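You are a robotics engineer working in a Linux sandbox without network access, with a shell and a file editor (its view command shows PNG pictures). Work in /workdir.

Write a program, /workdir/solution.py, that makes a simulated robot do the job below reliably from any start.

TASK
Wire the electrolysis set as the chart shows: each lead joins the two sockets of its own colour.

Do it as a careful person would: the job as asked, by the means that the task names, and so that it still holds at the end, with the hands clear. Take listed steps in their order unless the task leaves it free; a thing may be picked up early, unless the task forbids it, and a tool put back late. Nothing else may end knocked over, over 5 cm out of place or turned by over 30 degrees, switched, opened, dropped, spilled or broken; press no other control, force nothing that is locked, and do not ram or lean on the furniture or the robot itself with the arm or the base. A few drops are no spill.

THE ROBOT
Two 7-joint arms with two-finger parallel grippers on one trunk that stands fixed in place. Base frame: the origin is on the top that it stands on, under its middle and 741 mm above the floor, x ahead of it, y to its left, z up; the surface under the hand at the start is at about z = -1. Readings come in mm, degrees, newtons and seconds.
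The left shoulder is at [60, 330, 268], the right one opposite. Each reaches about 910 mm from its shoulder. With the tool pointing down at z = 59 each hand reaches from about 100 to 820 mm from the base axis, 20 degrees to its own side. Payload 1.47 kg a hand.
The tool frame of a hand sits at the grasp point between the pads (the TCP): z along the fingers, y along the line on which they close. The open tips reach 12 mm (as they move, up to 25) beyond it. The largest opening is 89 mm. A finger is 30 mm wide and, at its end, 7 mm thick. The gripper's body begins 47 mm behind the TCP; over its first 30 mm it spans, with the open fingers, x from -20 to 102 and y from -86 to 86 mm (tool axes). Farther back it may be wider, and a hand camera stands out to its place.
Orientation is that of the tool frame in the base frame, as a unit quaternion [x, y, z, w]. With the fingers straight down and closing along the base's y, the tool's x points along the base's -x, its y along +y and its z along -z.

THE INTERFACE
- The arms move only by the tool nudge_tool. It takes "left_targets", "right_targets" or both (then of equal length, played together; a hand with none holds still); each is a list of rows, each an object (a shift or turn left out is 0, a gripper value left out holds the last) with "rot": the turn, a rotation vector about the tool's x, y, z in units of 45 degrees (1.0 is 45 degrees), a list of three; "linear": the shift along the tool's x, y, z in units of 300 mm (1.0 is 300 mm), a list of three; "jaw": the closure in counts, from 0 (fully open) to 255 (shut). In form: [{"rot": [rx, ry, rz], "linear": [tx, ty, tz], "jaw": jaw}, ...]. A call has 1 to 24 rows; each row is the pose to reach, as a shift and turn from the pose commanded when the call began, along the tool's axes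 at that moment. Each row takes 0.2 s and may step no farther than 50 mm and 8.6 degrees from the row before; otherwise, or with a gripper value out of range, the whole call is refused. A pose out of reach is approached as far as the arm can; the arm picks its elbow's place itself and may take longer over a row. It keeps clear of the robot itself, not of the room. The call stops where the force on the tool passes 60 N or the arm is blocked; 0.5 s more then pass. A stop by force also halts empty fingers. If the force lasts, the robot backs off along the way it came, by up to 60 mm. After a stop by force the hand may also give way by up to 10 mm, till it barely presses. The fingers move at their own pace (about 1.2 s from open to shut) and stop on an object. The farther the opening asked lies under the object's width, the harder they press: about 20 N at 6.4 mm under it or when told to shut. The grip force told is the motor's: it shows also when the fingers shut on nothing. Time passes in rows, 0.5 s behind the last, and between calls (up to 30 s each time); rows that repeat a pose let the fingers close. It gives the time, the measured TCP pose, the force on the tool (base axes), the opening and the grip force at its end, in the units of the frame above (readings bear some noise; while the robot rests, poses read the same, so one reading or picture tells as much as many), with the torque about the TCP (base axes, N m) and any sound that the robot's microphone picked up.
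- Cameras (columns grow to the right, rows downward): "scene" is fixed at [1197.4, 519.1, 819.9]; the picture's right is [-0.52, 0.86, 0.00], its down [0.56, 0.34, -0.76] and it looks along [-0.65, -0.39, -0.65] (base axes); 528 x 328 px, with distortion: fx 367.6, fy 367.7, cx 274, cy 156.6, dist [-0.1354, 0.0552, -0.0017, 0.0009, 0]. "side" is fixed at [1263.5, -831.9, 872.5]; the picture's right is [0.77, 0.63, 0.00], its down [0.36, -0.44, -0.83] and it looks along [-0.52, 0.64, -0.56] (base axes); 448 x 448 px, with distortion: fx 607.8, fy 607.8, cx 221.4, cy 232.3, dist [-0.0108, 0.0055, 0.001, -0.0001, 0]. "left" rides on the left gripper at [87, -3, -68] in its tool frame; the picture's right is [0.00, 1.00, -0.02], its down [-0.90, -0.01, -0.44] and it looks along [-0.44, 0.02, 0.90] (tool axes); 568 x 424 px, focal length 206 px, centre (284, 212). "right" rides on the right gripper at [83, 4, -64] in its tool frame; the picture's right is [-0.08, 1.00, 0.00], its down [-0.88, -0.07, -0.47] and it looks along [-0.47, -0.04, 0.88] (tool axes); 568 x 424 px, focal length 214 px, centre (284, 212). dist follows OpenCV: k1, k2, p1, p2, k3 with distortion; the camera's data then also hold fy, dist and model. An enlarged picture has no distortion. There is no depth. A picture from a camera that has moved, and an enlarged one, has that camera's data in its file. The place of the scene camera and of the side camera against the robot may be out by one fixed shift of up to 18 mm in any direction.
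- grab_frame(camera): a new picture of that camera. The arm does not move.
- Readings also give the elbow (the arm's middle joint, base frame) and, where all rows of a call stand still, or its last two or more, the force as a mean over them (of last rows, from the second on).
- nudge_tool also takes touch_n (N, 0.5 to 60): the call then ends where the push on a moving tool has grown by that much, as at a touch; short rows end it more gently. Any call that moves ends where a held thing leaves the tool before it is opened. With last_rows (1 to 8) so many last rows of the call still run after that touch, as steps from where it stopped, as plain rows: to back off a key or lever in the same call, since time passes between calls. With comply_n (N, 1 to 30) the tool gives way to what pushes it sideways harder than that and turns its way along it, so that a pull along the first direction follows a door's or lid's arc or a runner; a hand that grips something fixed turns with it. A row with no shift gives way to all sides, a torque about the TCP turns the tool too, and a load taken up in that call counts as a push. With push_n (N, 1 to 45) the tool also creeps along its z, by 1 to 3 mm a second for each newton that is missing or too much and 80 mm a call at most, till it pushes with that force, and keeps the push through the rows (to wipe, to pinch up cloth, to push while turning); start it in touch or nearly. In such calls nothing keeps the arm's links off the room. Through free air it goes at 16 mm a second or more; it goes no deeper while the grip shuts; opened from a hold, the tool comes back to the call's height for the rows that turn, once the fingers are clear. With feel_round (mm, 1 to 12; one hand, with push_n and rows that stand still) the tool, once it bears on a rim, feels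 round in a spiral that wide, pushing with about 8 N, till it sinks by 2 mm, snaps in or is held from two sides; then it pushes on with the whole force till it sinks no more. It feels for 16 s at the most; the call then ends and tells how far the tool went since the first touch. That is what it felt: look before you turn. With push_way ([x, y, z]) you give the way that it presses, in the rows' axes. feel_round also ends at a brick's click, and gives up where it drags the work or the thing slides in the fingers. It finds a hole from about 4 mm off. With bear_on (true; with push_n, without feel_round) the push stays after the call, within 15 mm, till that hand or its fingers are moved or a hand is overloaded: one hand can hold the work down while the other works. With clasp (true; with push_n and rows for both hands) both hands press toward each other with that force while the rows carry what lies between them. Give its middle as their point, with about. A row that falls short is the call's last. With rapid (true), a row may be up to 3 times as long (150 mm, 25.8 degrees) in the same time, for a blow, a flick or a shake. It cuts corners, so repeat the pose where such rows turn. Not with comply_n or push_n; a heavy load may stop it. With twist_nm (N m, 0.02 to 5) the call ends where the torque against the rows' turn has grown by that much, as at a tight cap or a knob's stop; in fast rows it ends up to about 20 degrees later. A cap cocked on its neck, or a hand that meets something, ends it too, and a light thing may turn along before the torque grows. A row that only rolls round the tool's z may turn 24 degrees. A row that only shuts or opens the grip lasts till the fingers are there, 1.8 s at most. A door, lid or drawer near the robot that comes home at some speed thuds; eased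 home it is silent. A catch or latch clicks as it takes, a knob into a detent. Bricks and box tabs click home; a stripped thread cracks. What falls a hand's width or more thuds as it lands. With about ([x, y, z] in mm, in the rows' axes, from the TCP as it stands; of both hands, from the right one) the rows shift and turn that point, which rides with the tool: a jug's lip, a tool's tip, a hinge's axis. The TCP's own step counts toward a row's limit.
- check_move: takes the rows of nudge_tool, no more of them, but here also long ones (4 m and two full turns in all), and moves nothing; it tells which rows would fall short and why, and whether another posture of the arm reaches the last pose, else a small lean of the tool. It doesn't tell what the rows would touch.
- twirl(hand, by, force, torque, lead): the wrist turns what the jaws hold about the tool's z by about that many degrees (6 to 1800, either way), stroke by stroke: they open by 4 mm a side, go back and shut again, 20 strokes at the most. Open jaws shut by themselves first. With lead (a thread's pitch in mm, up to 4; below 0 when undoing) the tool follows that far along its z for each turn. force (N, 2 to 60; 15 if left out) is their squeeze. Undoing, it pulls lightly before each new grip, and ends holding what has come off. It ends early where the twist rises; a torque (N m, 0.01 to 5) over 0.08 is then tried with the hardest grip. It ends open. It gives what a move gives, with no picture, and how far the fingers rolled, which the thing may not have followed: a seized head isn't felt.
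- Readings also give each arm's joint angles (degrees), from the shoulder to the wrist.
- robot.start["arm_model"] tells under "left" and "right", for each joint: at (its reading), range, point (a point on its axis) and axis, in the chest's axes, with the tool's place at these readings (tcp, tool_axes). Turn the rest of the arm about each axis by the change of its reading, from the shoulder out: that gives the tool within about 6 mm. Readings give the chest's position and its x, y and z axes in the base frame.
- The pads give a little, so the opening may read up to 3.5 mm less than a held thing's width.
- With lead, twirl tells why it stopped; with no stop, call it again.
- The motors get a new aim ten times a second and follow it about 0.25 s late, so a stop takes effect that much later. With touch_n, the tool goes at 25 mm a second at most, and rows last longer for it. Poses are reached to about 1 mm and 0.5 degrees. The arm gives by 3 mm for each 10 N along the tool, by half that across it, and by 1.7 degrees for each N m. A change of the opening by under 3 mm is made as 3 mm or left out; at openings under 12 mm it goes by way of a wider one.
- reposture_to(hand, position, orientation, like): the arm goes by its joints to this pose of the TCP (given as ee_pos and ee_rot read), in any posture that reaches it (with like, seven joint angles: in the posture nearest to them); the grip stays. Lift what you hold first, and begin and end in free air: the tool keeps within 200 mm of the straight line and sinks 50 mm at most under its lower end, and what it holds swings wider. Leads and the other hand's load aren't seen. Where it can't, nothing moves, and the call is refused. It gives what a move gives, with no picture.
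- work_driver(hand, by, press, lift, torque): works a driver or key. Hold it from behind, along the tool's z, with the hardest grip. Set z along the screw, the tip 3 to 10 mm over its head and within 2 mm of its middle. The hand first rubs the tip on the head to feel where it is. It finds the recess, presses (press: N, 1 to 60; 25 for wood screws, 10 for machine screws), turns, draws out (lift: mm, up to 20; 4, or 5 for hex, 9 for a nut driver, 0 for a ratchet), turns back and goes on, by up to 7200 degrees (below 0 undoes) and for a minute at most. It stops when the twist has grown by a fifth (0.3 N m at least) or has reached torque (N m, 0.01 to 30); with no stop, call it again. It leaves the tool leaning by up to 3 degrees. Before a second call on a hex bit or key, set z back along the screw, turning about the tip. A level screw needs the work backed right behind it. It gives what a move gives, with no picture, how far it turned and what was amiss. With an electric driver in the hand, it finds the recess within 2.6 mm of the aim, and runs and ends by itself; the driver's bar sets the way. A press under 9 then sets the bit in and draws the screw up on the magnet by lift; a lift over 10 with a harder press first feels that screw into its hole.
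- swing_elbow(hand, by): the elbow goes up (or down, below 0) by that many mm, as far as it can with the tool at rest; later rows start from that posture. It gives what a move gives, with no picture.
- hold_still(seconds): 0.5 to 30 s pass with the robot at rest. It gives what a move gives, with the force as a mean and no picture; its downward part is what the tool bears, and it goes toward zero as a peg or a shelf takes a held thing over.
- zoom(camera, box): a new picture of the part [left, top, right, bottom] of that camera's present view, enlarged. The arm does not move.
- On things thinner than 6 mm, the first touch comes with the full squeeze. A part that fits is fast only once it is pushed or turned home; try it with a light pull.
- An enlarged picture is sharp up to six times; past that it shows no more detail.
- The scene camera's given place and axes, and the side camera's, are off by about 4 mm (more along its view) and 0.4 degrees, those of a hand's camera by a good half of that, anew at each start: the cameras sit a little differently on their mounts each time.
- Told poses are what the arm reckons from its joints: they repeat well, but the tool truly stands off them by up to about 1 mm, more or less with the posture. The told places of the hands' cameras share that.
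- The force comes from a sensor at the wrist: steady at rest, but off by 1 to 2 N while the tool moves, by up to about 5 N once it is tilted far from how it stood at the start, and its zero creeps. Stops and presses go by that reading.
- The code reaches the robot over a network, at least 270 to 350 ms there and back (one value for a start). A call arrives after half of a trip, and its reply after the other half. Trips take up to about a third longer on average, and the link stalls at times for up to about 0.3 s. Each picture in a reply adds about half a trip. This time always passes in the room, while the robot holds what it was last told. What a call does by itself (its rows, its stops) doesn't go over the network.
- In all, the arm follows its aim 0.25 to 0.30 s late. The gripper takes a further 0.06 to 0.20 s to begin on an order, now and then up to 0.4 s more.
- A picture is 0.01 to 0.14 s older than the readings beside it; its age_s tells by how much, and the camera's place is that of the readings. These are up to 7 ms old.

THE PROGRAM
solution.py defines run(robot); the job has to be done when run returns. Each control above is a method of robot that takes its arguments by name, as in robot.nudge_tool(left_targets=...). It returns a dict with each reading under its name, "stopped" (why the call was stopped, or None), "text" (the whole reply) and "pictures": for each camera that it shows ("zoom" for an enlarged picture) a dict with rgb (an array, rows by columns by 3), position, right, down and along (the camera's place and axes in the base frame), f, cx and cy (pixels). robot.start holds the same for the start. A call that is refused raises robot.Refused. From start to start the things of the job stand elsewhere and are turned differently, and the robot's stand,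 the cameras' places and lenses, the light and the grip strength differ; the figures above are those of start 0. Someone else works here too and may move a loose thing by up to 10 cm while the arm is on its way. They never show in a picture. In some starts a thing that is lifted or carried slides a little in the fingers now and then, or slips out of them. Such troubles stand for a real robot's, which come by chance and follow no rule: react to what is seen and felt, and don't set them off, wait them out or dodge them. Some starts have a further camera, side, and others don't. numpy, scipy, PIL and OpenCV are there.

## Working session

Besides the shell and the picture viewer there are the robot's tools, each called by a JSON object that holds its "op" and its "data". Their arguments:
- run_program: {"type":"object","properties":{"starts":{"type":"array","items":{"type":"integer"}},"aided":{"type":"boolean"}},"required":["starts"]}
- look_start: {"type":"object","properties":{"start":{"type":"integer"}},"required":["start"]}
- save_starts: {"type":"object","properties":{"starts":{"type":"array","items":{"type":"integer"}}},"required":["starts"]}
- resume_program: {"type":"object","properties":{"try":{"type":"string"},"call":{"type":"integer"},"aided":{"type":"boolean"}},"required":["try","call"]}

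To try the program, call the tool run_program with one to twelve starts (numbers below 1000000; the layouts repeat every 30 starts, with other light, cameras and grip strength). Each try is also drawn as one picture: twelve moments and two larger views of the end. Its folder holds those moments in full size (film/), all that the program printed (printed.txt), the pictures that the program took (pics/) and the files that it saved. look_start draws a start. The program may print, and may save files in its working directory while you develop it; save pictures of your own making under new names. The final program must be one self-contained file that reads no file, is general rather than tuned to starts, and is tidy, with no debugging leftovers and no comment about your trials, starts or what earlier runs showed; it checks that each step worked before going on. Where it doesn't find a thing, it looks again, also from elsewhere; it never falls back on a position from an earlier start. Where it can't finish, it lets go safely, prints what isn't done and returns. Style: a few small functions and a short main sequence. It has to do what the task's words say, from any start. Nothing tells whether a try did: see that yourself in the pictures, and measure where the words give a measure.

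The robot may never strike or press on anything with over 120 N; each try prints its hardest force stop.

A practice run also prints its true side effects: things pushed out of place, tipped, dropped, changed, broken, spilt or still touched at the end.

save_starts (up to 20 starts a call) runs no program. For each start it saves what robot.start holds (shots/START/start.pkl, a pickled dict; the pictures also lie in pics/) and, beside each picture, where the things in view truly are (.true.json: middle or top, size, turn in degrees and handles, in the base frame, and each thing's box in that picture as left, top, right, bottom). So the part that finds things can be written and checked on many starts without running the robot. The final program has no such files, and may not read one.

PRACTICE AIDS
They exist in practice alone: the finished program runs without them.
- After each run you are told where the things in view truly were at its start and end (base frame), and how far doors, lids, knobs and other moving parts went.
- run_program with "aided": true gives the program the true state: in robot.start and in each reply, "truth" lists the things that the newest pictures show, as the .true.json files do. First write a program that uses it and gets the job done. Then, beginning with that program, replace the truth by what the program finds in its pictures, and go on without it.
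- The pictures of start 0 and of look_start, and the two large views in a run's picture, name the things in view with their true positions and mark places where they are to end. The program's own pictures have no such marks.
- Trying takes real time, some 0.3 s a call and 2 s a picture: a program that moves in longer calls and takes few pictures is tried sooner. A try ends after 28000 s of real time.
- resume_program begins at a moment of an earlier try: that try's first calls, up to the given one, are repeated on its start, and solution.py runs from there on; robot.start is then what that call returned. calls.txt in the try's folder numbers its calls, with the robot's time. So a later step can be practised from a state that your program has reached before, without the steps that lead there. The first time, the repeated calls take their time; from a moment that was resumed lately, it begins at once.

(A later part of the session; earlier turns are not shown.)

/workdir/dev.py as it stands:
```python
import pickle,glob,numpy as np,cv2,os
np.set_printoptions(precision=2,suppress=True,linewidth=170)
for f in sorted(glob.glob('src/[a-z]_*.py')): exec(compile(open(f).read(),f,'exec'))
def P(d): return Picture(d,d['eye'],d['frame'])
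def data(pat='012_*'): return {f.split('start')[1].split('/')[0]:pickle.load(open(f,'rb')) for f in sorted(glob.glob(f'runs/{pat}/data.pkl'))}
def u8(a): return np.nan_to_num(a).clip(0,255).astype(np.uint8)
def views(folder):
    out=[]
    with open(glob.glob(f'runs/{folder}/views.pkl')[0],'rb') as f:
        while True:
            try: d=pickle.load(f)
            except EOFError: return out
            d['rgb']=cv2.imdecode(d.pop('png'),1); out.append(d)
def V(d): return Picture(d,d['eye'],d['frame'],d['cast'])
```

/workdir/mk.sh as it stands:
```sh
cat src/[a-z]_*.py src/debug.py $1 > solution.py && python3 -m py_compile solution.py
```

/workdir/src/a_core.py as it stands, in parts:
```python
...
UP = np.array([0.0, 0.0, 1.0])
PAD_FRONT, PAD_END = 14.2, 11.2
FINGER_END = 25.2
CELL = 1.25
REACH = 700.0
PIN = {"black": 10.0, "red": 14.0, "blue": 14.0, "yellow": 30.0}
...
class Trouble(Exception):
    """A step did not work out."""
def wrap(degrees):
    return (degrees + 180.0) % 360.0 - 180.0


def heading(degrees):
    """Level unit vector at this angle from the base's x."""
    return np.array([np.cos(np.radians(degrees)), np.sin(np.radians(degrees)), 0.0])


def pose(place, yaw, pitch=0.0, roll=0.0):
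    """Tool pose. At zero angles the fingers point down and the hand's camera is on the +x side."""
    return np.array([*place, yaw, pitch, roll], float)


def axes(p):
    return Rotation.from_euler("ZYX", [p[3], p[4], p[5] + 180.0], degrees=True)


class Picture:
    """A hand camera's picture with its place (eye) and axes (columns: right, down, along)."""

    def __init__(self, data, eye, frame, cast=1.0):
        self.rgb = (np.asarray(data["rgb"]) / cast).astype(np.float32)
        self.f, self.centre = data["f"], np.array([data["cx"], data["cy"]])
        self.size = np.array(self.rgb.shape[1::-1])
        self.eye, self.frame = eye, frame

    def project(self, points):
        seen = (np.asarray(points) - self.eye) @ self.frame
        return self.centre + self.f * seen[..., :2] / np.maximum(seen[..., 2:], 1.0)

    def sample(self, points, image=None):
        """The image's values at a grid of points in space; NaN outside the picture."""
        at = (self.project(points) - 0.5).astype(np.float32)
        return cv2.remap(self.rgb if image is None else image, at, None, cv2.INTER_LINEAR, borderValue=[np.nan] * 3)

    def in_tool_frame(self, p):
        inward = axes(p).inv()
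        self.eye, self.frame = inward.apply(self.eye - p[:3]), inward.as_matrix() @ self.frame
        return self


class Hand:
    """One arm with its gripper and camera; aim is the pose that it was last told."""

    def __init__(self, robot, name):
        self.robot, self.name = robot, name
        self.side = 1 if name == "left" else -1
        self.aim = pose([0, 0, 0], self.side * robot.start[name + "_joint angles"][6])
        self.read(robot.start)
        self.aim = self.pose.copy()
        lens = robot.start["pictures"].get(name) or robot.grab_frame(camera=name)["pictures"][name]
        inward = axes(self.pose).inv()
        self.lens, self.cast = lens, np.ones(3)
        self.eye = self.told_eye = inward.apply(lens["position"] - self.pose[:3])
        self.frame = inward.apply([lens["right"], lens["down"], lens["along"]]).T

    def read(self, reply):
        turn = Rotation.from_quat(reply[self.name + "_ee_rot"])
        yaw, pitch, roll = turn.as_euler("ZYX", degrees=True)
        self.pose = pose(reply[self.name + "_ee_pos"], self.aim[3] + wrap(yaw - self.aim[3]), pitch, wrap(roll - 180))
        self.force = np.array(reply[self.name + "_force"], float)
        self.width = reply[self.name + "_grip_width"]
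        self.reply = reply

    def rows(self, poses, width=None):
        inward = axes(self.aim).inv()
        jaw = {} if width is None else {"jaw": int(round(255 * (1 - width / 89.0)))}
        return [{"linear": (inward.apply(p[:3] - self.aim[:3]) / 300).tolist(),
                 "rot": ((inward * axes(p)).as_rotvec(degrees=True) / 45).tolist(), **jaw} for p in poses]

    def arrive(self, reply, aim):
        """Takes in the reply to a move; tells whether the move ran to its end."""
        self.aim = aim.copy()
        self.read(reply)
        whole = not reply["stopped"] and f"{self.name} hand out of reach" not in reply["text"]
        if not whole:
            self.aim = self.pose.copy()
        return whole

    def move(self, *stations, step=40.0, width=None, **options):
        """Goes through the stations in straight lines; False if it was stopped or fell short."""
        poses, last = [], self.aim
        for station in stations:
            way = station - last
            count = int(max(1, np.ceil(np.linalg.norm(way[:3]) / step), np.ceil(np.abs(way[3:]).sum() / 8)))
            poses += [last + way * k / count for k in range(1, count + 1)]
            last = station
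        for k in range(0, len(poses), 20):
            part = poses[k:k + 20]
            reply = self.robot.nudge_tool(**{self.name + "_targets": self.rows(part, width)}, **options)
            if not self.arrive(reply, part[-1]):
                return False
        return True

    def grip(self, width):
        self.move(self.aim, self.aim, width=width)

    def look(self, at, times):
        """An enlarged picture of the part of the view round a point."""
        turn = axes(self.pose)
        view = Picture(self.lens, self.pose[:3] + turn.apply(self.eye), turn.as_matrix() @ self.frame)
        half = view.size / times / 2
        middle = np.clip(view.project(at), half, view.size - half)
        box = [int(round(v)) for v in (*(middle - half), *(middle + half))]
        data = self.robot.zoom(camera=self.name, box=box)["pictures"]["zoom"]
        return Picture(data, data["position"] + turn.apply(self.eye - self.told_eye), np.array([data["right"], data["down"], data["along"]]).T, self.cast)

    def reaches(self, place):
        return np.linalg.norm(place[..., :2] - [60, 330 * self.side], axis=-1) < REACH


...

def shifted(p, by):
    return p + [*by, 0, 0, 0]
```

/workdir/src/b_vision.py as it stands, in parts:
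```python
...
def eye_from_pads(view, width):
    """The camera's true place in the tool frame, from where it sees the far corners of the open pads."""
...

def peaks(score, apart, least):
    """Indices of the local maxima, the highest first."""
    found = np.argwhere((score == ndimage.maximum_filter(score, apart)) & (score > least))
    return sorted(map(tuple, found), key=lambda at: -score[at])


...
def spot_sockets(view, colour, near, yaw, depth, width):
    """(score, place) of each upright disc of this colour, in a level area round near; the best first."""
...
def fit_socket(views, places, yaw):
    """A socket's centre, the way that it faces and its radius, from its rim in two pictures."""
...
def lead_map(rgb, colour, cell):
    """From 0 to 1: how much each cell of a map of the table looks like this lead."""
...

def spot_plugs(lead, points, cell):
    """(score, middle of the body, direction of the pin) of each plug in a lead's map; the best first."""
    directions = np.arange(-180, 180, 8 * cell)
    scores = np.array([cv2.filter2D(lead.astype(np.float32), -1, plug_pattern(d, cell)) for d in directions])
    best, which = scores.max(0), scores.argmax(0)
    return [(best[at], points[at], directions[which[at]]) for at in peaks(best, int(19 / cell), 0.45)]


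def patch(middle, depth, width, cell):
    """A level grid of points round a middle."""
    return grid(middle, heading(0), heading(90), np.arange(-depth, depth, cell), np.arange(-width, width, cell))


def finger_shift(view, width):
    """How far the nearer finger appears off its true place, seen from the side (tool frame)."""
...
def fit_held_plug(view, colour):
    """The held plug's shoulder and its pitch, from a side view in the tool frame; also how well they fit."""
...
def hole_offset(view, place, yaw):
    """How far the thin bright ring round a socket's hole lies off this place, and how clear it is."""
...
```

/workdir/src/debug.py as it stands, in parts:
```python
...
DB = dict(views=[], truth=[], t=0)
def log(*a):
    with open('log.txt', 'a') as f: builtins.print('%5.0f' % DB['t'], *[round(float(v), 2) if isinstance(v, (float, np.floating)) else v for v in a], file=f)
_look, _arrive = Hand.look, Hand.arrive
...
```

```bash
cd /workdir && python3 - <<'E'
s=open('src/a_core.py').read()
s=s[:s.index('class Hand:')]+'''class Hand:
    """One arm with its gripper and camera; aim is the pose that it was last told."""

    def __init__(self, robot, name):
        self.robot, self.name, self.snapped = robot, name, False
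        self.side = 1 if name == "left" else -1
        self.aim = pose([0, 0, 0], self.side * robot.start[name + "_joint angles"][6])
        self.read(robot.start)
        self.aim = self.pose.copy()
        self.lens = robot.start["pictures"].get(name) or robot.grab_frame(camera=name)["pictures"][name]
        mount = Picture(self.lens).in_tool_frame(self.pose)
        self.eye, self.frame = mount.eye, mount.frame
        self.eye_error, self.cast = np.zeros(3), np.ones(3)

    def read(self, reply):
        yaw, pitch, roll = Rotation.from_quat(reply[self.name + "_ee_rot"]).as_euler("ZYX", degrees=True)
        self.pose = pose(reply[self.name + "_ee_pos"], self.aim[3] + wrap(yaw - self.aim[3]), pitch, wrap(roll - 180))
        self.force = np.array(reply[self.name + "_force"], float)
        self.width = reply[self.name + "_grip_width"]
        self.snapped |= "snap" in reply["text"].partition("heard")[2]

    def path(self, stations, step):
        """Poses, one for each row, on straight lines through the stations."""
        poses, last = [], self.aim
        for station in stations:
            way = station - last
            count = int(np.ceil(max(1, np.linalg.norm(way[:3]) / step, np.linalg.norm(way[3:]) / 8)))
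            poses += [last + way * k / count for k in range(1, count + 1)]
            last = station
        return poses

    def rows(self, poses, width):
        inward = axes(self.aim).inv()
        jaw = {} if width is None else {"jaw": int(round(255 * (1 - width / 89.0)))}
        return [{"linear": (inward.apply(p[:3] - self.aim[:3]) / 300).tolist(),
                 "rot": ((inward * axes(p)).as_rotvec(degrees=True) / 45).tolist(), **jaw} for p in poses]

    def arrive(self, reply, aim):
        self.aim = aim.copy()
        self.read(reply)
        if reply["stopped"] or f"{self.name} hand out of reach" in reply["text"]:
            self.aim = self.pose.copy()

    def move(self, *stations, **options):
        return travel({self: stations}, **options)

    def go(self, *stations, **options):
        """A move through free air, which has to get to its end."""
        self.move(*stations, **options)
        if np.abs(self.pose - stations[-1]).max() > 12:
            raise Trouble(f"the {self.name} hand did not get to its place")
        self.aim = (self.aim + self.pose) / 2

    def grip(self, width):
        self.move(self.aim, self.aim, width=width)

    def look(self, at, times):
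        """An enlarged picture of the part of the view round a point."""
        turn, view = axes(self.pose), Picture(self.lens)
        view.eye, view.frame = self.pose[:3] + turn.apply(self.eye), turn.as_matrix() @ self.frame
        half = view.size / times / 2
        middle = np.clip(view.project(at), half, view.size - half)
        box = [int(round(v)) for v in (*(middle - half), *(middle + half))]
        view = Picture(self.robot.zoom(camera=self.name, box=box)["pictures"]["zoom"], self.cast)
        view.eye += turn.apply(self.eye_error)
        return view

    def reaches(self, places):
        return np.linalg.norm(places[..., :2] - [60, 330 * self.side], axis=-1) < REACH


def travel(routes, step=45.0, width=None, **options):
    """Takes each hand through its stations, all at the same time; False if that was stopped."""
    paths = {hand: hand.path(stations, step) for hand, stations in routes.items()}
    length = max(map(len, paths.values()), default=0)
    for first in range(0, length, 20):
        parts = {hand: (path + path[-1:] * (length - len(path)))[first:first + 20] for hand, path in paths.items()}
        rows = {hand.name + "_targets": hand.rows(part, width) for hand, part in parts.items()}
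        reply = next(iter(routes)).robot.nudge_tool(**rows, **options)
        for hand, part in parts.items():
            hand.arrive(reply, part[-1])
        if reply["stopped"]:
            return False
    return True
'''
s=s.replace('''def axes(p):''','''def shifted(p, by):
    return p + [*by, 0, 0, 0]


def axes(p):''')
s=s.replace("def __init__(self, data, eye, frame, cast=1.0):","def __init__(self, data, cast=1.0):").replace("        self.eye, self.frame = eye, frame\n",'''        self.eye = np.array(data["position"], float)
        self.frame = np.array([data["right"], data["down"], data["along"]]).T
''')
open('src/a_core.py','w').write(s)
s=open('dev.py').read()
s=s.replace("Picture(d,d['eye'],d['frame'],d['cast'])","P(d)").replace("Picture(d,d['eye'],d['frame'])","Picture(dict(d,position=d['eye'],right=d['frame'][:,0],down=d['frame'][:,1],along=d['frame'][:,2]),d.get('cast',1))")
open('dev.py','w').write(s+"def log(*a): pass\n")
s=open('src/debug.py').read()
i,j=s.index('def arrive'),s.index('_init =')
s=s[:i]+'''def arrive(self, reply, aim):
    _arrive(self, reply, aim); DB['t'] = reply['time_s']; DB['truth'] = reply.get('truth', DB['truth'])
    text = reply['text']; st = reply['stopped'] or ''
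    if 'heard' in text and 'snap' not in text: log('  >>', text[text.index('heard'):][:40])
    if st and 'changed' not in st: log('  >>', self.name, self.pose.round(), st[:110])
    if f"{self.name} hand out of reach" in text: log('  >>', self.pose.round(), 'aim', aim.round(), text[text.index(f"{self.name} hand out of reach"):][:130].split('\\n')[0])
'''+s[j:]
open('src/debug.py','w').write(s)
E
cat > src/c_bench.py <<'E'


class Socket:
    def __init__(self, colour, place, yaw):
        self.colour, self.place, self.yaw = colour, place, yaw
        self.radius, self.wired, self.home = DISC_RADIUS, False, False

    def at(self, out=0.0, left=0.0, up=0.0):
        return self.place + out * heading(self.yaw) + left * heading(self.yaw + 90) + up * UP


def apart(places, other):
    """Distance seen from above."""
    return np.linalg.norm((places - other)[..., :2], axis=-1)


def best_two(rated):
    chosen = []
    for score, place in sorted(rated, key=lambda item: -item[0]):
        if score > 0.1 and all(apart(place, other) > 50 for other in chosen):
            chosen.append(place)
    if len(chosen) < 2:
        raise Trouble("not all sockets were found")
    return chosen[:2]


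class Bench:
    """The two hands and what they know of the table."""

    def __init__(self, robot):
        self.hands = [Hand(robot, "left"), Hand(robot, "right")]
        self.table, self.sockets = -5.0, []

    def other(self, hand):
        return self.hands[hand is self.hands[0]]

    def withdraw(self, hands, shift=(0, 0)):
        """Lifts the hands and takes them to where they overlook the table."""
        routes = {}
        for hand in hands:
            goal = pose([535 + shift[0], 260 * hand.side - 30 + shift[1], 310], 0, -8)
            if np.abs(goal - hand.aim).max() > 5:
                routes[hand] = [shifted(hand.aim, max(0, self.table + 190 - hand.aim[2]) * UP), goal]
        travel(routes)

    def make_room(self, hand, place):
        """Takes the idle hand out of the way of this one."""
        idle = self.other(hand)
        lack = 290 - (idle.aim[1] - place[1]) * idle.side
        if lack > 0:
            idle.move(shifted(idle.aim, [0, (lack + 20) * idle.side, 0]))

    def survey(self, shift=(0, 0)):
        """Maps the table from above with both hands' cameras."""
        self.withdraw(self.hands, shift)
        self.points = patch(np.array([590, -20, self.table + 7]), 230, 640, CELL)
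        maps = []
        for hand in self.hands:
            seen = hand.look(hand.pose[:3] + [165, 0, -310], 1.3).sample(self.points)
            cast = np.nanmedian(seen / (seen.mean(-1, keepdims=True) + 0.1), (0, 1))
            hand.cast = hand.cast * cast
            maps.append(seen / cast / np.nanmedian(seen) * 160)
        left = np.isnan(maps[1]) | (np.isfinite(maps[0]) & (self.points[..., 1:2] > shift[1] - 30))
        self.map = np.nan_to_num(np.where(left, *maps))
        smooth = cv2.medianBlur(self.map.astype(np.float32), 3)
        bare = (smooth.min(-1) > 85) & (smooth.min(-1) > 0.85 * smooth.max(-1))
        self.room = inner_distance(bare)
        self.inside = inner_distance(hull(self.room > 15)) + 15 * hull(self.room > 15)

    def clearance(self, places):
        """How far places lie outside the row of devices, seen from above."""
        first, last = self.sockets[0].place, self.sockets[-1].place
        along = (last - first) / np.linalg.norm(last - first)
        beyond = np.abs((places - (first + last) / 2) @ along) - apart(last, first) / 2 - 38
        return np.maximum((places - first) @ np.cross(along, UP), beyond)

    def free_spot(self, hands, near, room, allowed=True):
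        """A bare place on the table that these hands reach."""
        merit = np.minimum(self.room, room) - 0.1 * apart(self.points, near) + 200 * allowed
        merit += sum(1000 * hand.reaches(self.points + [25, 0, 0]) for hand in hands)
        return np.array([*self.points.reshape(-1, 3)[merit.argmax(), :2], self.table])

    def calibrate(self):
        """Finds each camera's true place from the pads, and the table's height by touch."""
        for hand in self.hands:
            spot, yaw = self.free_spot([hand], np.array([600, 0, 0]), 100), 70 * hand.side
            self.make_room(hand, spot)
            hand.go(pose(spot + 170 * UP, yaw), pose(spot + 35 * UP, yaw), width=89)
            view = hand.look(hand.pose[:3] - 12 * UP, 2).in_tool_frame(hand.pose)
            error = eye_from_pads(view, hand.width) - view.eye
            if np.linalg.norm(error) < 15:
                hand.eye_error = hand.eye_error + error
            if not hand.move(pose(spot - 10 * UP, yaw), step=3, touch_n=3):
                self.table = hand.pose[2] - OPEN_FINGER_END
            log('calibrated', error, self.table)
            self.withdraw([hand])

    def find_sockets(self, x):
        """The two sockets of each colour, seen from this far ahead. They lie in one row."""
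        seen = {colour: [] for colour in PIN}
        for ys in ((280, -90), (90, -280)):
            travel({hand: [pose([x, y, self.table + 200], 0, 12)] for hand, y in zip(self.hands, ys)})
            for hand, y in zip(self.hands, ys):
                near = np.array([465, y, self.table + SOCKET_HEIGHT])
                view = hand.look(near, 2)
                for colour in PIN:
                    seen[colour] += spot_sockets(view, colour, near, 0, 130, 190)
        row = np.array(best_two(seen["yellow"]) + best_two(seen["blue"]))
        line, self.sockets = np.polyfit(row[:, 1], row[:, 0], 1), []
        for colour in PIN:
            rated = [(score - 0.005 * abs(p[0] - np.polyval(line, p[1])), p) for score, p in seen[colour]]
            self.sockets += [Socket(colour, p, -np.degrees(np.arctan(line[0]))) for p in best_two(rated)]
        self.sockets.sort(key=lambda socket: socket.place[1])
        log('sockets', *[f'{s.colour[:3]}{s.place[:2].round()}' for s in self.sockets])

    def measure(self, hand, socket):
        """Measures a socket closely from two sides."""
        views, places = [], []
        self.make_room(hand, socket.place)
        way_in = [pose(socket.at(70, 55 * hand.side, 130), socket.yaw, 15)]
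        for left in (55 * hand.side, -20 * hand.side):
            hand.go(*way_in, pose(socket.at(55, left, 40), socket.yaw, 18), width=89)
            way_in = []
            views.append(hand.look(socket.place, 3.5))
            found = spot_sockets(views[-1], socket.colour, socket.place, socket.yaw, 30, 30)
            if not found or found[0][0] < 0.12:
                self.seek(hand, socket)
                raise Trouble(f"a {socket.colour} socket was not in its place")
            places.append(found[0][1])
        socket.place, socket.yaw, socket.radius, miss = fit_socket(views, places, socket.yaw)
        log('socket', socket.place, socket.yaw, socket.radius, miss, found[0][0])

    def seek(self, hand, socket):
        """Looks from farther off for a socket that has moved."""
        hand.move(pose(socket.at(110, 0, 160), socket.yaw, 12))
        others = np.array([s.place for s in self.sockets if s is not socket])
        found = spot_sockets(hand.look(socket.place, 1.8), socket.colour, socket.place, socket.yaw, 110, 110)
        rated = [(score - 0.001 * apart(p, socket.place), p) for score, p in found if apart(others, p).min() > 30]
        if rated:
            socket.place = max(rated, key=lambda item: item[0])[1]
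E
cat >> src/b_vision.py <<'E'


def inner_distance(mask):
    """How far each cell of a map lies inside the mask."""
    return ndimage.distance_transform_edt(np.pad(mask, 1))[1:-1, 1:-1] * CELL


def hull(mask):
    corners = cv2.convexHull(cv2.findNonZero(mask.astype(np.uint8)))
    return cv2.fillConvexPoly(np.zeros(mask.shape, np.uint8), corners, 1) > 0
E
sed -i 's/^FINGER_END = 25.2/FINGER_END, OPEN_FINGER_END = 25.2, 12.6\nDISC_RADIUS, SOCKET_HEIGHT, DEVICE_DEPTH = 11.0, 43.0, 94.0/' src/a_core.py
cat > src/d_work.py <<'E'


class Plug:
    """A plug on the table: clutter is what lies in the fingers' way, curl the side that its cable bends to."""

    def __init__(self, bench, lead, score, place, direction):
        self.score, self.place, self.direction = score, place, direction
        ahead, aside = ((bench.points - place) @ heading(direction + turn) for turn in (0, -90))
        fingers = (np.abs(ahead + 8) < 17) & (np.abs(np.abs(aside) - 15) < 4.5)
        self.clutter = np.mean(bench.room[fingers] == 0) + max(0, 0.75 - score)
        cable = (lead > 0.5) & (apart(bench.points, place) < 220) & (bench.inside > 0)
        self.curl = np.arctan2(aside[cable].sum(), np.abs(ahead[cable].sum()))


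def loose_lead(bench, colour):
    """The map of a lead outside the row of devices, and its plugs there."""
    lead = lead_map(bench.map, colour, CELL) * (bench.clearance(bench.points) > 0)
    on_table = ndimage.distance_transform_edt(bench.inside == 0) * CELL < 25
    found = spot_plugs(lead, bench.points, CELL, on_table & (bench.clearance(bench.points) > 6))
    wired = [socket.at(12) for socket in bench.sockets if socket.wired]
    found = [plug for plug in found if all(apart(plug[1], place) > 25 for place in wired)]
    return lead, [Plug(bench, lead, *plug) for plug in found[:2]]


def wrist_yaw(hand, place, yaw):
    """The nearest yaw that the wrist can take at this place."""
    middle = np.degrees(np.arctan2(place[1] - 330 * hand.side, place[0] - 60)) + 8 * (hand.side - 1)
    return middle + np.clip(wrap(yaw - middle), -160, 160)


def hover(bench, hand, place, yaw, width):
    bench.make_room(hand, place)
    above = pose([*place[:2], bench.table + 125], wrist_yaw(hand, place, yaw))
    hand.go(shifted(hand.aim, max(0, above[2] - hand.aim[2]) * UP), shifted(above, 35 * UP), above, width=width)


def pinch(bench, hand, place, yaw):
    """Lowers the fingers till they touch, and shuts them just above that."""
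    grasp = pose([*place[:2], bench.table + FINGER_END], wrist_yaw(hand, place, yaw))
    hand.go(shifted(grasp, 60 * UP), shifted(grasp, 20 * UP))
    hand.move(shifted(grasp, -6 * UP), step=2.5, touch_n=3)
    gap = hand.pose[2] - grasp[2]
    grasp[2] = hand.pose[2] + 1
    hand.move(grasp, grasp, grasp, grasp, grasp, width=0)
    log('pinch', hand.name, hand.pose, 'gap', gap, 'width', hand.width)


def let_go(hand):
    hand.move(hand.aim, hand.aim, hand.aim, shifted(hand.aim, 30 * UP), step=10, width=22)


def pick(bench, hand, colour, plug):
    """Takes a plug by its body, the pin pointing away from the hand's camera."""
    hover(bench, hand, plug.place, plug.direction + 180, 22)
    points = patch(plug.place, 70, 70, 0.5)
    lead = lead_map(hand.look(plug.place, 3).sample(points), colour, 0.5)
    found = spot_plugs(lead, points, 0.5, apart(points, plug.place) < 12)
    if not found:
        raise Trouble(f"the {colour} plug was not in its place")
    log('fine', *found[0])
    _, place, direction = found[0]
    pinch(bench, hand, place - 10.5 * heading(direction), direction + 180)
    if hand.width > 15.5:
        hand.grip(22)
        hand.move(shifted(hand.aim, 3.5 * UP))
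        hand.grip(0)
    if not 11.5 < hand.width < 15.5:
        let_go(hand)
        raise Trouble(f"the {colour} plug could not be gripped")


def carry(bench, hand, goal):
    bench.make_room(hand, goal)
    hand.go(shifted(hand.aim, max(0, bench.table + 65 - hand.aim[2]) * UP), goal, step=22)
    if hand.width < 2:
        raise Trouble("a lead slipped out of the fingers")


def lay_down(bench, hand, spot, yaw):
    goal = pose(spot + (FINGER_END + 3) * UP, yaw)
    carry(bench, hand, shifted(goal, 45 * UP))
    hand.move(goal, step=5, touch_n=4)
    let_go(hand)


def inspect(hand, viewer, colour):
    """The held plug's tip in the tool frame and its pitch, as the other hand sees them from the side."""
    yaw, aside = hand.aim[3], np.array([0, viewer.side, 0])
    spot = hand.aim[:3] + 190 * heading(yaw + 90 * viewer.side) + 5 * UP
    while not viewer.reaches(spot + 45 * aside) and apart(spot, hand.aim[:3]) < 400:
        spot += 10 * heading(yaw + 90 * viewer.side)
    station = pose(spot, yaw + 90 * viewer.side, 20)
    viewer.go(shifted(station, 50 * aside + 90 * UP), station, width=70)
    view = viewer.look(hand.pose[:3] + axes(hand.pose).apply([-15, 0, 15]), 6).in_tool_frame(hand.pose)
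    shift = finger_shift(view, hand.width)
    view.eye -= shift
    score, shoulder, pitch = fit_held_plug(view, colour)
    hand.look(hand.pose[:3] + axes(hand.pose).apply([-15, 0, 20]), 4)
    log('held', shift, score, shoulder, pitch)
    if not (-30 < shoulder[0] < -17.8 and shoulder[2] < 24.5 and -12 <= pitch <= 6):
        raise Trouble(f"the {colour} plug sat badly in the fingers")
    return shoulder - PIN[colour] * heading(pitch)[[0, 2, 1]], max(-pitch, -3)


def back_up(bench, hand, socket):
    """Sets the shut fingers against the back of the socket's device, so that it cannot slide."""
    on_unit, out = 2 <= bench.sockets.index(socket) <= 5, heading(socket.yaw)
    depth = DEVICE_DEPTH * socket.radius / DISC_RADIUS
    station = pose(socket.at(-depth - 21, -6 * hand.side, 14 if on_unit else 5), socket.yaw - 90 * hand.side, -35)
    station[:3] -= axes(station).apply([0, 0, FINGER_END])
    turning = pose(socket.at(20, 250 * hand.side, 190), station[3] + 30 * hand.side)
    hand.go(shifted(hand.aim, [0, 50 * hand.side, 90]), turning, shifted(station, 140 * UP + 25 * out),
            shifted(station, 35 * UP), width=0)
    if not hand.move(station, step=5, touch_n=4):
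        log('landed', (hand.pose - station)[2])
        if hand.pose[2] > station[2] + 10:
            raise Trouble("there was no room behind a device")
    hand.move(shifted(hand.aim, 16 * out), step=1, touch_n=1.8)
    log('backed', (hand.pose - station)[:3] @ out, (hand.pose - station)[2], hand.force)


def line_up(hand, socket, tip, pitch, offset):
    """Brings the pin before the hole; gives the pose in which its tip is at the hole's mouth."""
    mouth, out = pose(socket.at(0, *offset), socket.yaw, pitch), heading(socket.yaw)
    mouth[:3] -= axes(mouth).apply(tip)
    hand.go(shifted(mouth, 12 * out), step=15)
    if hand.width < 11.5:
        raise Trouble("a lead slipped out of the fingers")
    error, clarity = hole_offset(hand.look(socket.at(15), 3), socket.place, socket.yaw)
    log('hole', error, clarity)
    if clarity > 0.17:
        mouth[:3] += error
    hand.move(hand.aim + 0.8 * (shifted(mouth, out) - hand.pose), step=5)
    return mouth


def push(hand, holder, socket, mouth):
    """Pushes in short steps till the plug snaps in or will not go on; gives the depth that it got to.

    The arms give under load, so the holder's aim is advanced to keep it in its place."""
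    out, stand, rest = heading(socket.yaw), holder.pose.copy(), hand.force
    for _ in range(40):
        force, off, given = hand.force - rest, mouth - hand.pose, stand - holder.pose
        depth = (off - given)[:3] @ out
        log('push', force @ out, depth, off[:3] @ heading(socket.yaw + 90), off[2], force, holder.force, given[0], hand.width, hand.snapped)
        if hand.snapped or force @ out > (44 if depth > ENTERED else 12) or depth > PIN[socket.colour] + 8:
            break
        aside = 0.6 * off[:3] if force @ out < 1 else 0.15 * force
        goal = shifted(hand.aim, np.clip(aside - aside @ out * out, -1, 1) - (4 if depth > ENTERED else 2.5) * out)
        goal[3:] += 0.7 * off[3:]
        if not travel({hand: [goal, goal], holder: [holder.aim + 0.85 * given]}, step=2.2):
            break
    socket.place = socket.place - (stand - holder.pose)[:3] @ out * out
    travel({h: [h.pose.copy()] for h in (hand, holder)}, step=8)
    log('eased', hand.force - rest, (mouth - hand.pose)[:3] @ heading(socket.yaw + 90), (mouth - hand.pose)[2], holder.force)
    return depth


def enter(hand, holder, socket, tip, pitch):
    """Gets the pin into the hole, trying round the aim if it meets the rim."""
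    for offset in ((0, 0), (0, 1.5), (0, -1.5), (1.3, 0), (-1.3, 0)):
        mouth = line_up(hand, socket, tip, pitch, offset)
        if push(hand, holder, socket, mouth) > ENTERED or hand.snapped:
            return mouth
        if not hand.move(shifted(hand.aim, 7 * heading(socket.yaw)), step=1.5, touch_n=2.5):
            return shifted(hand.pose, 2 * ENTERED * heading(socket.yaw))
    raise Trouble(f"the {socket.colour} plug did not find its hole")


def plug_in(bench, hand, socket):
    holder, out = bench.other(hand), heading(socket.yaw)
    waiting = pose(socket.at(100, 0, 45), socket.yaw, 10)
    carry(bench, hand, waiting)
    try:
        tip, pitch = inspect(hand, holder, socket.colour)
        back_up(bench, holder, socket)
        hand.snapped = False
        mouth = enter(hand, holder, socket, tip, pitch)
        for _ in range(2):
            if not hand.snapped and hand.width > 11.5:
                hand.grip(20)
                hand.move(shifted(hand.aim, 4 * out))
                hand.grip(0)
                mouth = shifted(mouth, 4 * out)
                push(hand, holder, socket, mouth)
        socket.wired, socket.home = hand.snapped or hand.width > 11.5, hand.snapped
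        let_go(hand)
    finally:
        travel({hand: [waiting], holder: [shifted(holder.aim, -5 * out)]}, step=25)
        if not socket.wired:
            bench.withdraw([holder])


def slack(bench, colour):
    """The places on the table to which a lead's loose end can be taken."""
    allowed = bench.clearance(bench.points) > 95
    for socket in bench.sockets:
        if socket.colour == colour and socket.wired:
            allowed &= apart(bench.points, socket.place) < 270
    return allowed


def draw_out(bench, colour, lead, plugs):
    """Draws a lead into the open by its cable, where no plug of it can be taken."""
    anchors = [socket.place for socket in bench.sockets if socket.colour == colour and socket.wired]
    cable = (ndimage.gaussian_filter(lead, 1) > 0.55) & (bench.clearance(bench.points) > 60) & (bench.inside > 0)
    cable &= np.any([hand.reaches(bench.points) for hand in bench.hands], 0)
    if not cable.any():
        raise Trouble(f"the {colour} lead was not found")
    merit = -400 * ndimage.uniform_filter((bench.room == 0) * 1.0, int(40 / CELL))
    merit -= apart(bench.points, plugs[0].place) if plugs else bench.inside
    merit += sum(np.minimum(apart(bench.points, anchor), 180) * 3 for anchor in anchors)
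    place = bench.points[cable][merit[cable].argmax()]
    near = bench.points[cable & (apart(bench.points, place) < 15)]
    way = np.linalg.svd(near - near.mean(0))[2][0]
    hand = bench.hands[int(place[1] < 0)]
    yaw = np.degrees(np.arctan(way[1] / (way[0] + 1e-9)))
    allowed = slack(bench, colour) & (apart(bench.points, place) > 130)
    for anchor in anchors:
        allowed &= np.abs(apart(bench.points, anchor) - apart(place, anchor) + 20) < 20
    log('DRAW', colour, hand.name, place, yaw)
    hover(bench, hand, place, yaw, 30)
    pinch(bench, hand, place, yaw)
    lay_down(bench, hand, bench.free_spot([hand], place, 90, allowed), hand.aim[3])


def choose(bench, plugs, sockets, missed):
    """The best (plug, hand, socket, whether that hand can also push it in), or None."""
    options = []
    for plug, hand, socket in itertools.product(plugs, bench.hands, sockets):
        if hand.reaches(plug.place - [10, 0, 0]) and bench.clearance(plug.place) > 50:
            own_side = (bench.sockets.index(socket) - 3.5) * hand.side
            direct = own_side > -2 and hand.reaches(socket.at(140, -15 * hand.side))
            cost = 3 * (not direct) + 5 * plug.clutter + apart(plug.place, socket.place) / 500
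            cost -= (plug.place[1] + socket.place[1]) * hand.side / 1000
            if len(sockets) == 2:
                trails = 1 if plug.place[1] - socket.place[1] > 100 else -1
                cost -= np.clip(8 * trails * plug.curl, -1, 1)
            misses = sum(apart(plug.place, place) < 15 for place in missed)
            if misses < 2:
                options.append((cost + 4 * misses, (plug, hand, socket, direct)))
    return min(options, key=lambda option: option[0])[1] if options else None


def advance(bench, colour, sockets, missed):
    """One step of work on a lead: a plug goes into a socket, or to where the right hand for that reaches it."""
    lead, plugs = loose_lead(bench, colour)
    for p in plugs: log('plug', colour, p.score, p.place, p.direction, 'clutter', p.clutter, 'curl', p.curl)
    choice = choose(bench, plugs[:len(sockets)], sockets, missed)
    if choice is None:
        return draw_out(bench, colour, lead, plugs)
    plug, hand, socket, direct = choice
    log('PLAN', colour, hand.name, bench.sockets.index(socket), plug.place, direct)
    if direct:
        bench.measure(hand, socket)
    missed.append(plug.place)
    pick(bench, hand, colour, plug)
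    missed.clear()
    try:
        if direct:
            plug_in(bench, hand, socket)
    finally:
        if 2 < hand.width < 17:
            hands = [hand] if direct else bench.hands
            lay_down(bench, hand, bench.free_spot(hands, socket.at(130), 40, slack(bench, colour)), socket.yaw)


def wire(bench, colour):
    missed, shifts = [], itertools.cycle([(0, 70), (-30, -70), (0, 0)])
    shift = (0, 0)
    for _ in range(STEPS):
        sockets = [socket for socket in bench.sockets if socket.colour == colour and not socket.wired]
        if not sockets or DB['t'] > LIMIT:
            return
        try:
            bench.survey(shift)
            advance(bench, colour, sockets, missed)
            shift = (0, 0)
        except Trouble as trouble:
            log('TROUBLE', trouble)
            shift = next(shifts)


def run(robot):
    bench = Bench(robot)
    travel({hand: [pose([480, 300 * hand.side, 300], hand.aim[3])] for hand in bench.hands})
    bench.survey()
    bench.calibrate()
    bench.find_sockets(590)
    for colour in PIN:
        wire(bench, colour)
    bench.survey()
    print(''.join('012'[int(s.wired) + s.home] for s in bench.sockets))
STEPS, LIMIT, ENTERED = 6, 750, 3.5
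E
python3 - <<'E'
s=open('src/b_vision.py').read()
s=s.replace("def spot_plugs(lead, points, cell):","def spot_plugs(lead, points, cell, allowed):").replace("    return [(best[at], points[at], directions[which[at]]) for at in peaks(best, int(19 / cell), 0.45)]","    return [(best[at], points[at], directions[which[at]]) for at in peaks(best, int(19 / cell), 0.5) if allowed[at]]")
s=s.replace("def peaks(score, apart, least)","def peaks(score, window, least)").replace("maximum_filter(score, apart)","maximum_filter(score, window)")
open('src/b_vision.py','w').write(s)
s=open('src/a_core.py').read()
open('src/a_core.py','w').write("import itertools\n\n"+s)
E
cat >> dev.py <<'E'
def fake(run,k,wired=()):
    """Bench with the k-th survey of a run."""
    import re
    W=[d for d in views(run) if d['tag']=='survey']; k%=len(W)//2
    b=Bench.__new__(Bench); b.withdraw=lambda *a:0; b.hands=[]
    txt=open(f'runs/{run}/log.txt').read()
    m=re.findall(r'calibrated .*\] (\S+)',txt); b.table=float(m[-1]) if m else -3
    for d,s in zip(W[2*k:2*k+2],(1,-1)):
        h=Hand.__new__(Hand); h.side=s; h.name=d['hand']; h.pose=h.aim=d['pose']; h.cast=np.ones(3); h.look=lambda *a,d=d:V(d); b.hands.append(h)
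    b.sockets=[Socket({c[:3]:c for c in PIN}[c],np.array([float(x),float(y),b.table+43]),0) for c,x,y in re.findall(r'(\w\w\w)\[ *(\S+) +(\S+) *\]',''.join(l for l in txt.split('\n') if ' sockets ' in l))]
    for i in wired: b.sockets[i].wired=True
    b.survey((0,b.hands[0].pose[1]-230)); return b
E
sh mk.sh; python3 - <<'E'
from dev import *
for k in (1,2):
    b=fake('014_start0',k)
    b.sockets=[Socket(c,np.array([x,y,41.]),-5.5) for c,x,y in (('yellow',426,-198),('black',437,-92),('black',446,2),('yellow',451,48),('red',456,94),('blue',460,140),('blue',470,234),('red',480,340))]
    b.sockets[2].wired=k==2
    for c in PIN:
        lead,pl=loose_lead(b,c); S=[s for s in b.sockets if s.colour==c and not s.wired]; ch=choose(b,pl[:len(S)],S,[])
        print(c,[(round(float(p.score),2),p.place[:2].round(),round(float(p.clutter),2),round(float(p.curl),2)) for p in pl],ch and (ch[0].place[:2],ch[1].name,b.sockets.index(ch[2]),ch[3]))
        if not ch:
            import dev; dev.hover=dev.pinch=lambda *a:print(a[2:]); dev.lay_down=lambda *a:print(a[2:]); draw_out(b,c,lead,pl)
E
```

```text
black [(0.9, array([554., 260.]), 0.0, -0.32), (0.9, array([594., 258.]), 0.0, 0.51)] (array([593.75, 257.5 ]), 'left', 2, np.True_)
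red [(0.89, array([681., 288.]), 0.0, 0.31), (0.87, array([645., 271.]), 0.0, -0.44)] (array([645.  , 271.25]), 'left', 7, np.True_)
blue [(0.86, array([ 535., -318.]), 0.0, 0.88), (0.82, array([ 444., -362.]), 0.0, -0.26)] (array([ 443.75, -362.5 ]), 'right', 5, np.False_)
yellow [(0.86, array([ 655., -339.]), 0.0, 0.34), (0.86, array([ 572., -338.]), 0.0, -0.4)] (array([ 572.5, -337.5]), 'right', 0, np.True_)
black [(0.51, array([600., 619.]), 0.87, 0.0), (0.5, array([ 539., -659.]), 0.56, 0.0)] (array([600.  , 618.75]), 'left', 1, False)
red [(0.9, array([645., 270.]), 0.0, -0.4), (0.89, array([681., 288.]), 0.0, 0.34)] (array([645., 270.]), 'left', 7, np.True_)
blue [(0.85, array([ 535., -318.]), 0.0, 0.69), (0.84, array([ 442., -364.]), 0.0, -0.27)] (array([ 442.5 , -363.75]), 'right', 5, np.False_)
yellow [(0.89, array([ 655., -339.]), 0.0, 0.35), (0.87, array([ 572., -338.]), 0.0, -0.41)] (array([ 572.5, -337.5]), 'right', 0, np.True_)
```

```bash
cd /workdir && cat mk.sh && wc -l src/*.py && cat src/a_core.py src/debug.py
```

```text
cat src/[a-z]_*.py src/debug.py $1 > solution.py && python3 -m py_compile solution.py
  153 src/a_core.py
  194 src/b_vision.py
  140 src/c_bench.py
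   40 src/collect.py
  294 src/d_work.py
   26 src/debug.py
   19 src/exp1.py
  866 total
import itertools

import cv2
import numpy as np
from scipy import ndimage
from scipy.optimize import least_squares
from scipy.spatial.transform import Rotation

UP = np.array([0.0, 0.0, 1.0])
PAD_FRONT, PAD_END = 14.2, 11.2
FINGER_END, OPEN_FINGER_END = 25.2, 12.6
DISC_RADIUS, SOCKET_HEIGHT, DEVICE_DEPTH = 11.0, 43.0, 94.0
CELL = 1.25
REACH = 700.0
PIN = {"black": 10.0, "red": 14.0, "blue": 14.0, "yellow": 30.0}
PIN_RADIUS = {"black": 2.5, "red": 1.6, "blue": 1.6, "yellow": 3.0}


class Trouble(Exception):
    """A step did not work out."""


def wrap(degrees):
    return (degrees + 180.0) % 360.0 - 180.0


def heading(degrees):
    """Level unit vector at this angle from the base's x."""
    return np.array([np.cos(np.radians(degrees)), np.sin(np.radians(degrees)), 0.0])


def pose(place, yaw, pitch=0.0, roll=0.0):
    """Tool pose. At zero angles the fingers point down and the hand's camera is on the +x side."""
    return np.array([*place, yaw, pitch, roll], float)


def shifted(p, by):
    return p + [*by, 0, 0, 0]


def axes(p):
    return Rotation.from_euler("ZYX", [p[3], p[4], p[5] + 180.0], degrees=True)


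class Picture:
    """A hand camera's picture with its place (eye) and axes (columns: right, down, along)."""

    def __init__(self, data, cast=1.0):
        self.rgb = (np.asarray(data["rgb"]) / cast).astype(np.float32)
        self.f, self.centre = data["f"], np.array([data["cx"], data["cy"]])
        self.size = np.array(self.rgb.shape[1::-1])
        self.eye = np.array(data["position"], float)
        self.frame = np.array([data["right"], data["down"], data["along"]]).T

    def project(self, points):
        seen = (np.asarray(points) - self.eye) @ self.frame
        return self.centre + self.f * seen[..., :2] / np.maximum(seen[..., 2:], 1.0)

    def sample(self, points, image=None):
        """The image's values at a grid of points in space; NaN outside the picture."""
        at = (self.project(points) - 0.5).astype(np.float32)
        return cv2.remap(self.rgb if image is None else image, at, None, cv2.INTER_LINEAR, borderValue=[np.nan] * 3)

    def in_tool_frame(self, p):
        inward = axes(p).inv()
        self.eye, self.frame = inward.apply(self.eye - p[:3]), inward.as_matrix() @ self.frame
        return self


class Hand:
    """One arm with its gripper and camera; aim is the pose that it was last told."""

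    def __init__(self, robot, name):
        self.robot, self.name, self.snapped = robot, name, False
        self.side = 1 if name == "left" else -1
        self.aim = pose([0, 0, 0], self.side * robot.start[name + "_joint angles"][6])
        self.read(robot.start)
        self.aim = self.pose.copy()
        self.lens = robot.start["pictures"].get(name) or robot.grab_frame(camera=name)["pictures"][name]
        mount = Picture(self.lens).in_tool_frame(self.pose)
        self.eye, self.frame = mount.eye, mount.frame
        self.eye_error, self.cast = np.zeros(3), np.ones(3)

    def read(self, reply):
        yaw, pitch, roll = Rotation.from_quat(reply[self.name + "_ee_rot"]).as_euler("ZYX", degrees=True)
        self.pose = pose(reply[self.name + "_ee_pos"], self.aim[3] + wrap(yaw - self.aim[3]), pitch, wrap(roll - 180))
        self.force = np.array(reply[self.name + "_force"], float)
        self.width = reply[self.name + "_grip_width"]
        self.snapped |= "snap" in reply["text"].partition("heard")[2]

    def path(self, stations, step):
        """Poses, one for each row, on straight lines through the stations."""
        poses, last = [], self.aim
        for station in stations:
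            way = station - last
            count = int(np.ceil(max(1, np.linalg.norm(way[:3]) / step, np.linalg.norm(way[3:]) / 8)))
            poses += [last + way * k / count for k in range(1, count + 1)]
            last = station
        return poses

    def rows(self, poses, width):
        inward = axes(self.aim).inv()
        jaw = {} if width is None else {"jaw": int(round(255 * (1 - width / 89.0)))}
        return [{"linear": (inward.apply(p[:3] - self.aim[:3]) / 300).tolist(),
                 "rot": ((inward * axes(p)).as_rotvec(degrees=True) / 45).tolist(), **jaw} for p in poses]

    def arrive(self, reply, aim):
        self.aim = aim.copy()
        self.read(reply)
        if reply["stopped"] or f"{self.name} hand out of reach" in reply["text"]:
            self.aim = self.pose.copy()

    def move(self, *stations, **options):
        return travel({self: stations}, **options)

    def go(self, *stations, **options):
        """A move through free air, which has to get to its end."""
        self.move(*stations, **options)
        if np.abs(self.pose - stations[-1]).max() > 12:
            raise Trouble(f"the {self.name} hand did not get to its place")
        self.aim = (self.aim + self.pose) / 2

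    def grip(self, width):
        self.move(self.aim, self.aim, width=width)

    def look(self, at, times):
        """An enlarged picture of the part of the view round a point."""
        turn, view = axes(self.pose), Picture(self.lens)
        view.eye, view.frame = self.pose[:3] + turn.apply(self.eye), turn.as_matrix() @ self.frame
        half = view.size / times / 2
        middle = np.clip(view.project(at), half, view.size - half)
        box = [int(round(v)) for v in (*(middle - half), *(middle + half))]
        view = Picture(self.robot.zoom(camera=self.name, box=box)["pictures"]["zoom"], self.cast)
        view.eye += turn.apply(self.eye_error)
        return view

    def reaches(self, places):
        return np.linalg.norm(places[..., :2] - [60, 330 * self.side], axis=-1) < REACH


def travel(routes, step=45.0, width=None, **options):
    """Takes each hand through its stations, all at the same time; False if that was stopped."""
    paths = {hand: hand.path(stations, step) for hand, stations in routes.items()}
    length = max(map(len, paths.values()), default=0)
    for first in range(0, length, 20):
        parts = {hand: (path + path[-1:] * (length - len(path)))[first:first + 20] for hand, path in paths.items()}
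        rows = {hand.name + "_targets": hand.rows(part, width) for hand, part in parts.items()}
        reply = next(iter(routes)).robot.nudge_tool(**rows, **options)
        for hand, part in parts.items():
            hand.arrive(reply, part[-1])
        if reply["stopped"]:
            return False
    return True

import pickle, builtins
np.set_printoptions(precision=1, suppress=True, linewidth=200)
DB = dict(views=[], truth=[], t=0)
def log(*a):
    with open('log.txt', 'a') as f: builtins.print('%5.0f' % DB['t'], *[round(float(v), 2) if isinstance(v, (float, np.floating)) else v for v in a], file=f)
_look, _arrive = Hand.look, Hand.arrive
def look(self, at, times):
    import sys
    v = _look(self, at, times); tag = sys._getframe(1).f_code.co_name
    d = dict(tag=tag, hand=self.name, f=v.f, cx=v.centre[0], cy=v.centre[1], eye=v.eye.copy(), frame=v.frame.copy(), at=np.array(at), pose=self.pose.copy(), width=self.width, cast=self.cast, t=DB['t'],
             poses={h.name: h.pose.copy() for h in DB['hands']}, truth=DB['truth'], png=cv2.imencode('.png', (v.rgb * self.cast).round().astype(np.uint8))[1])
    with open('views.pkl', 'ab') as f: pickle.dump(d, f)
    DB['n'] = DB.get('n', -1) + 1
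    log('view', DB['n'], tag, self.name)
    return v
def arrive(self, reply, aim):
    _arrive(self, reply, aim); DB['t'] = reply['time_s']; DB['truth'] = reply.get('truth', DB['truth'])
    text = reply['text']; st = reply['stopped'] or ''
    if 'heard' in text and 'snap' not in text: log('  >>', text[text.index('heard'):][:40])
    if st and 'changed' not in st: log('  >>', self.name, self.pose.round(), st[:110])
    if f"{self.name} hand out of reach" in text: log('  >>', self.pose.round(), 'aim', aim.round(), text[text.index(f"{self.name} hand out of reach"):][:130].split('\n')[0])
_init = Hand.__init__
def init(self, *a):
    _init(self, *a); DB.setdefault('hands', []).append(self)
Hand.look, Hand.arrive, Hand.__init__ = look, arrive, init
```

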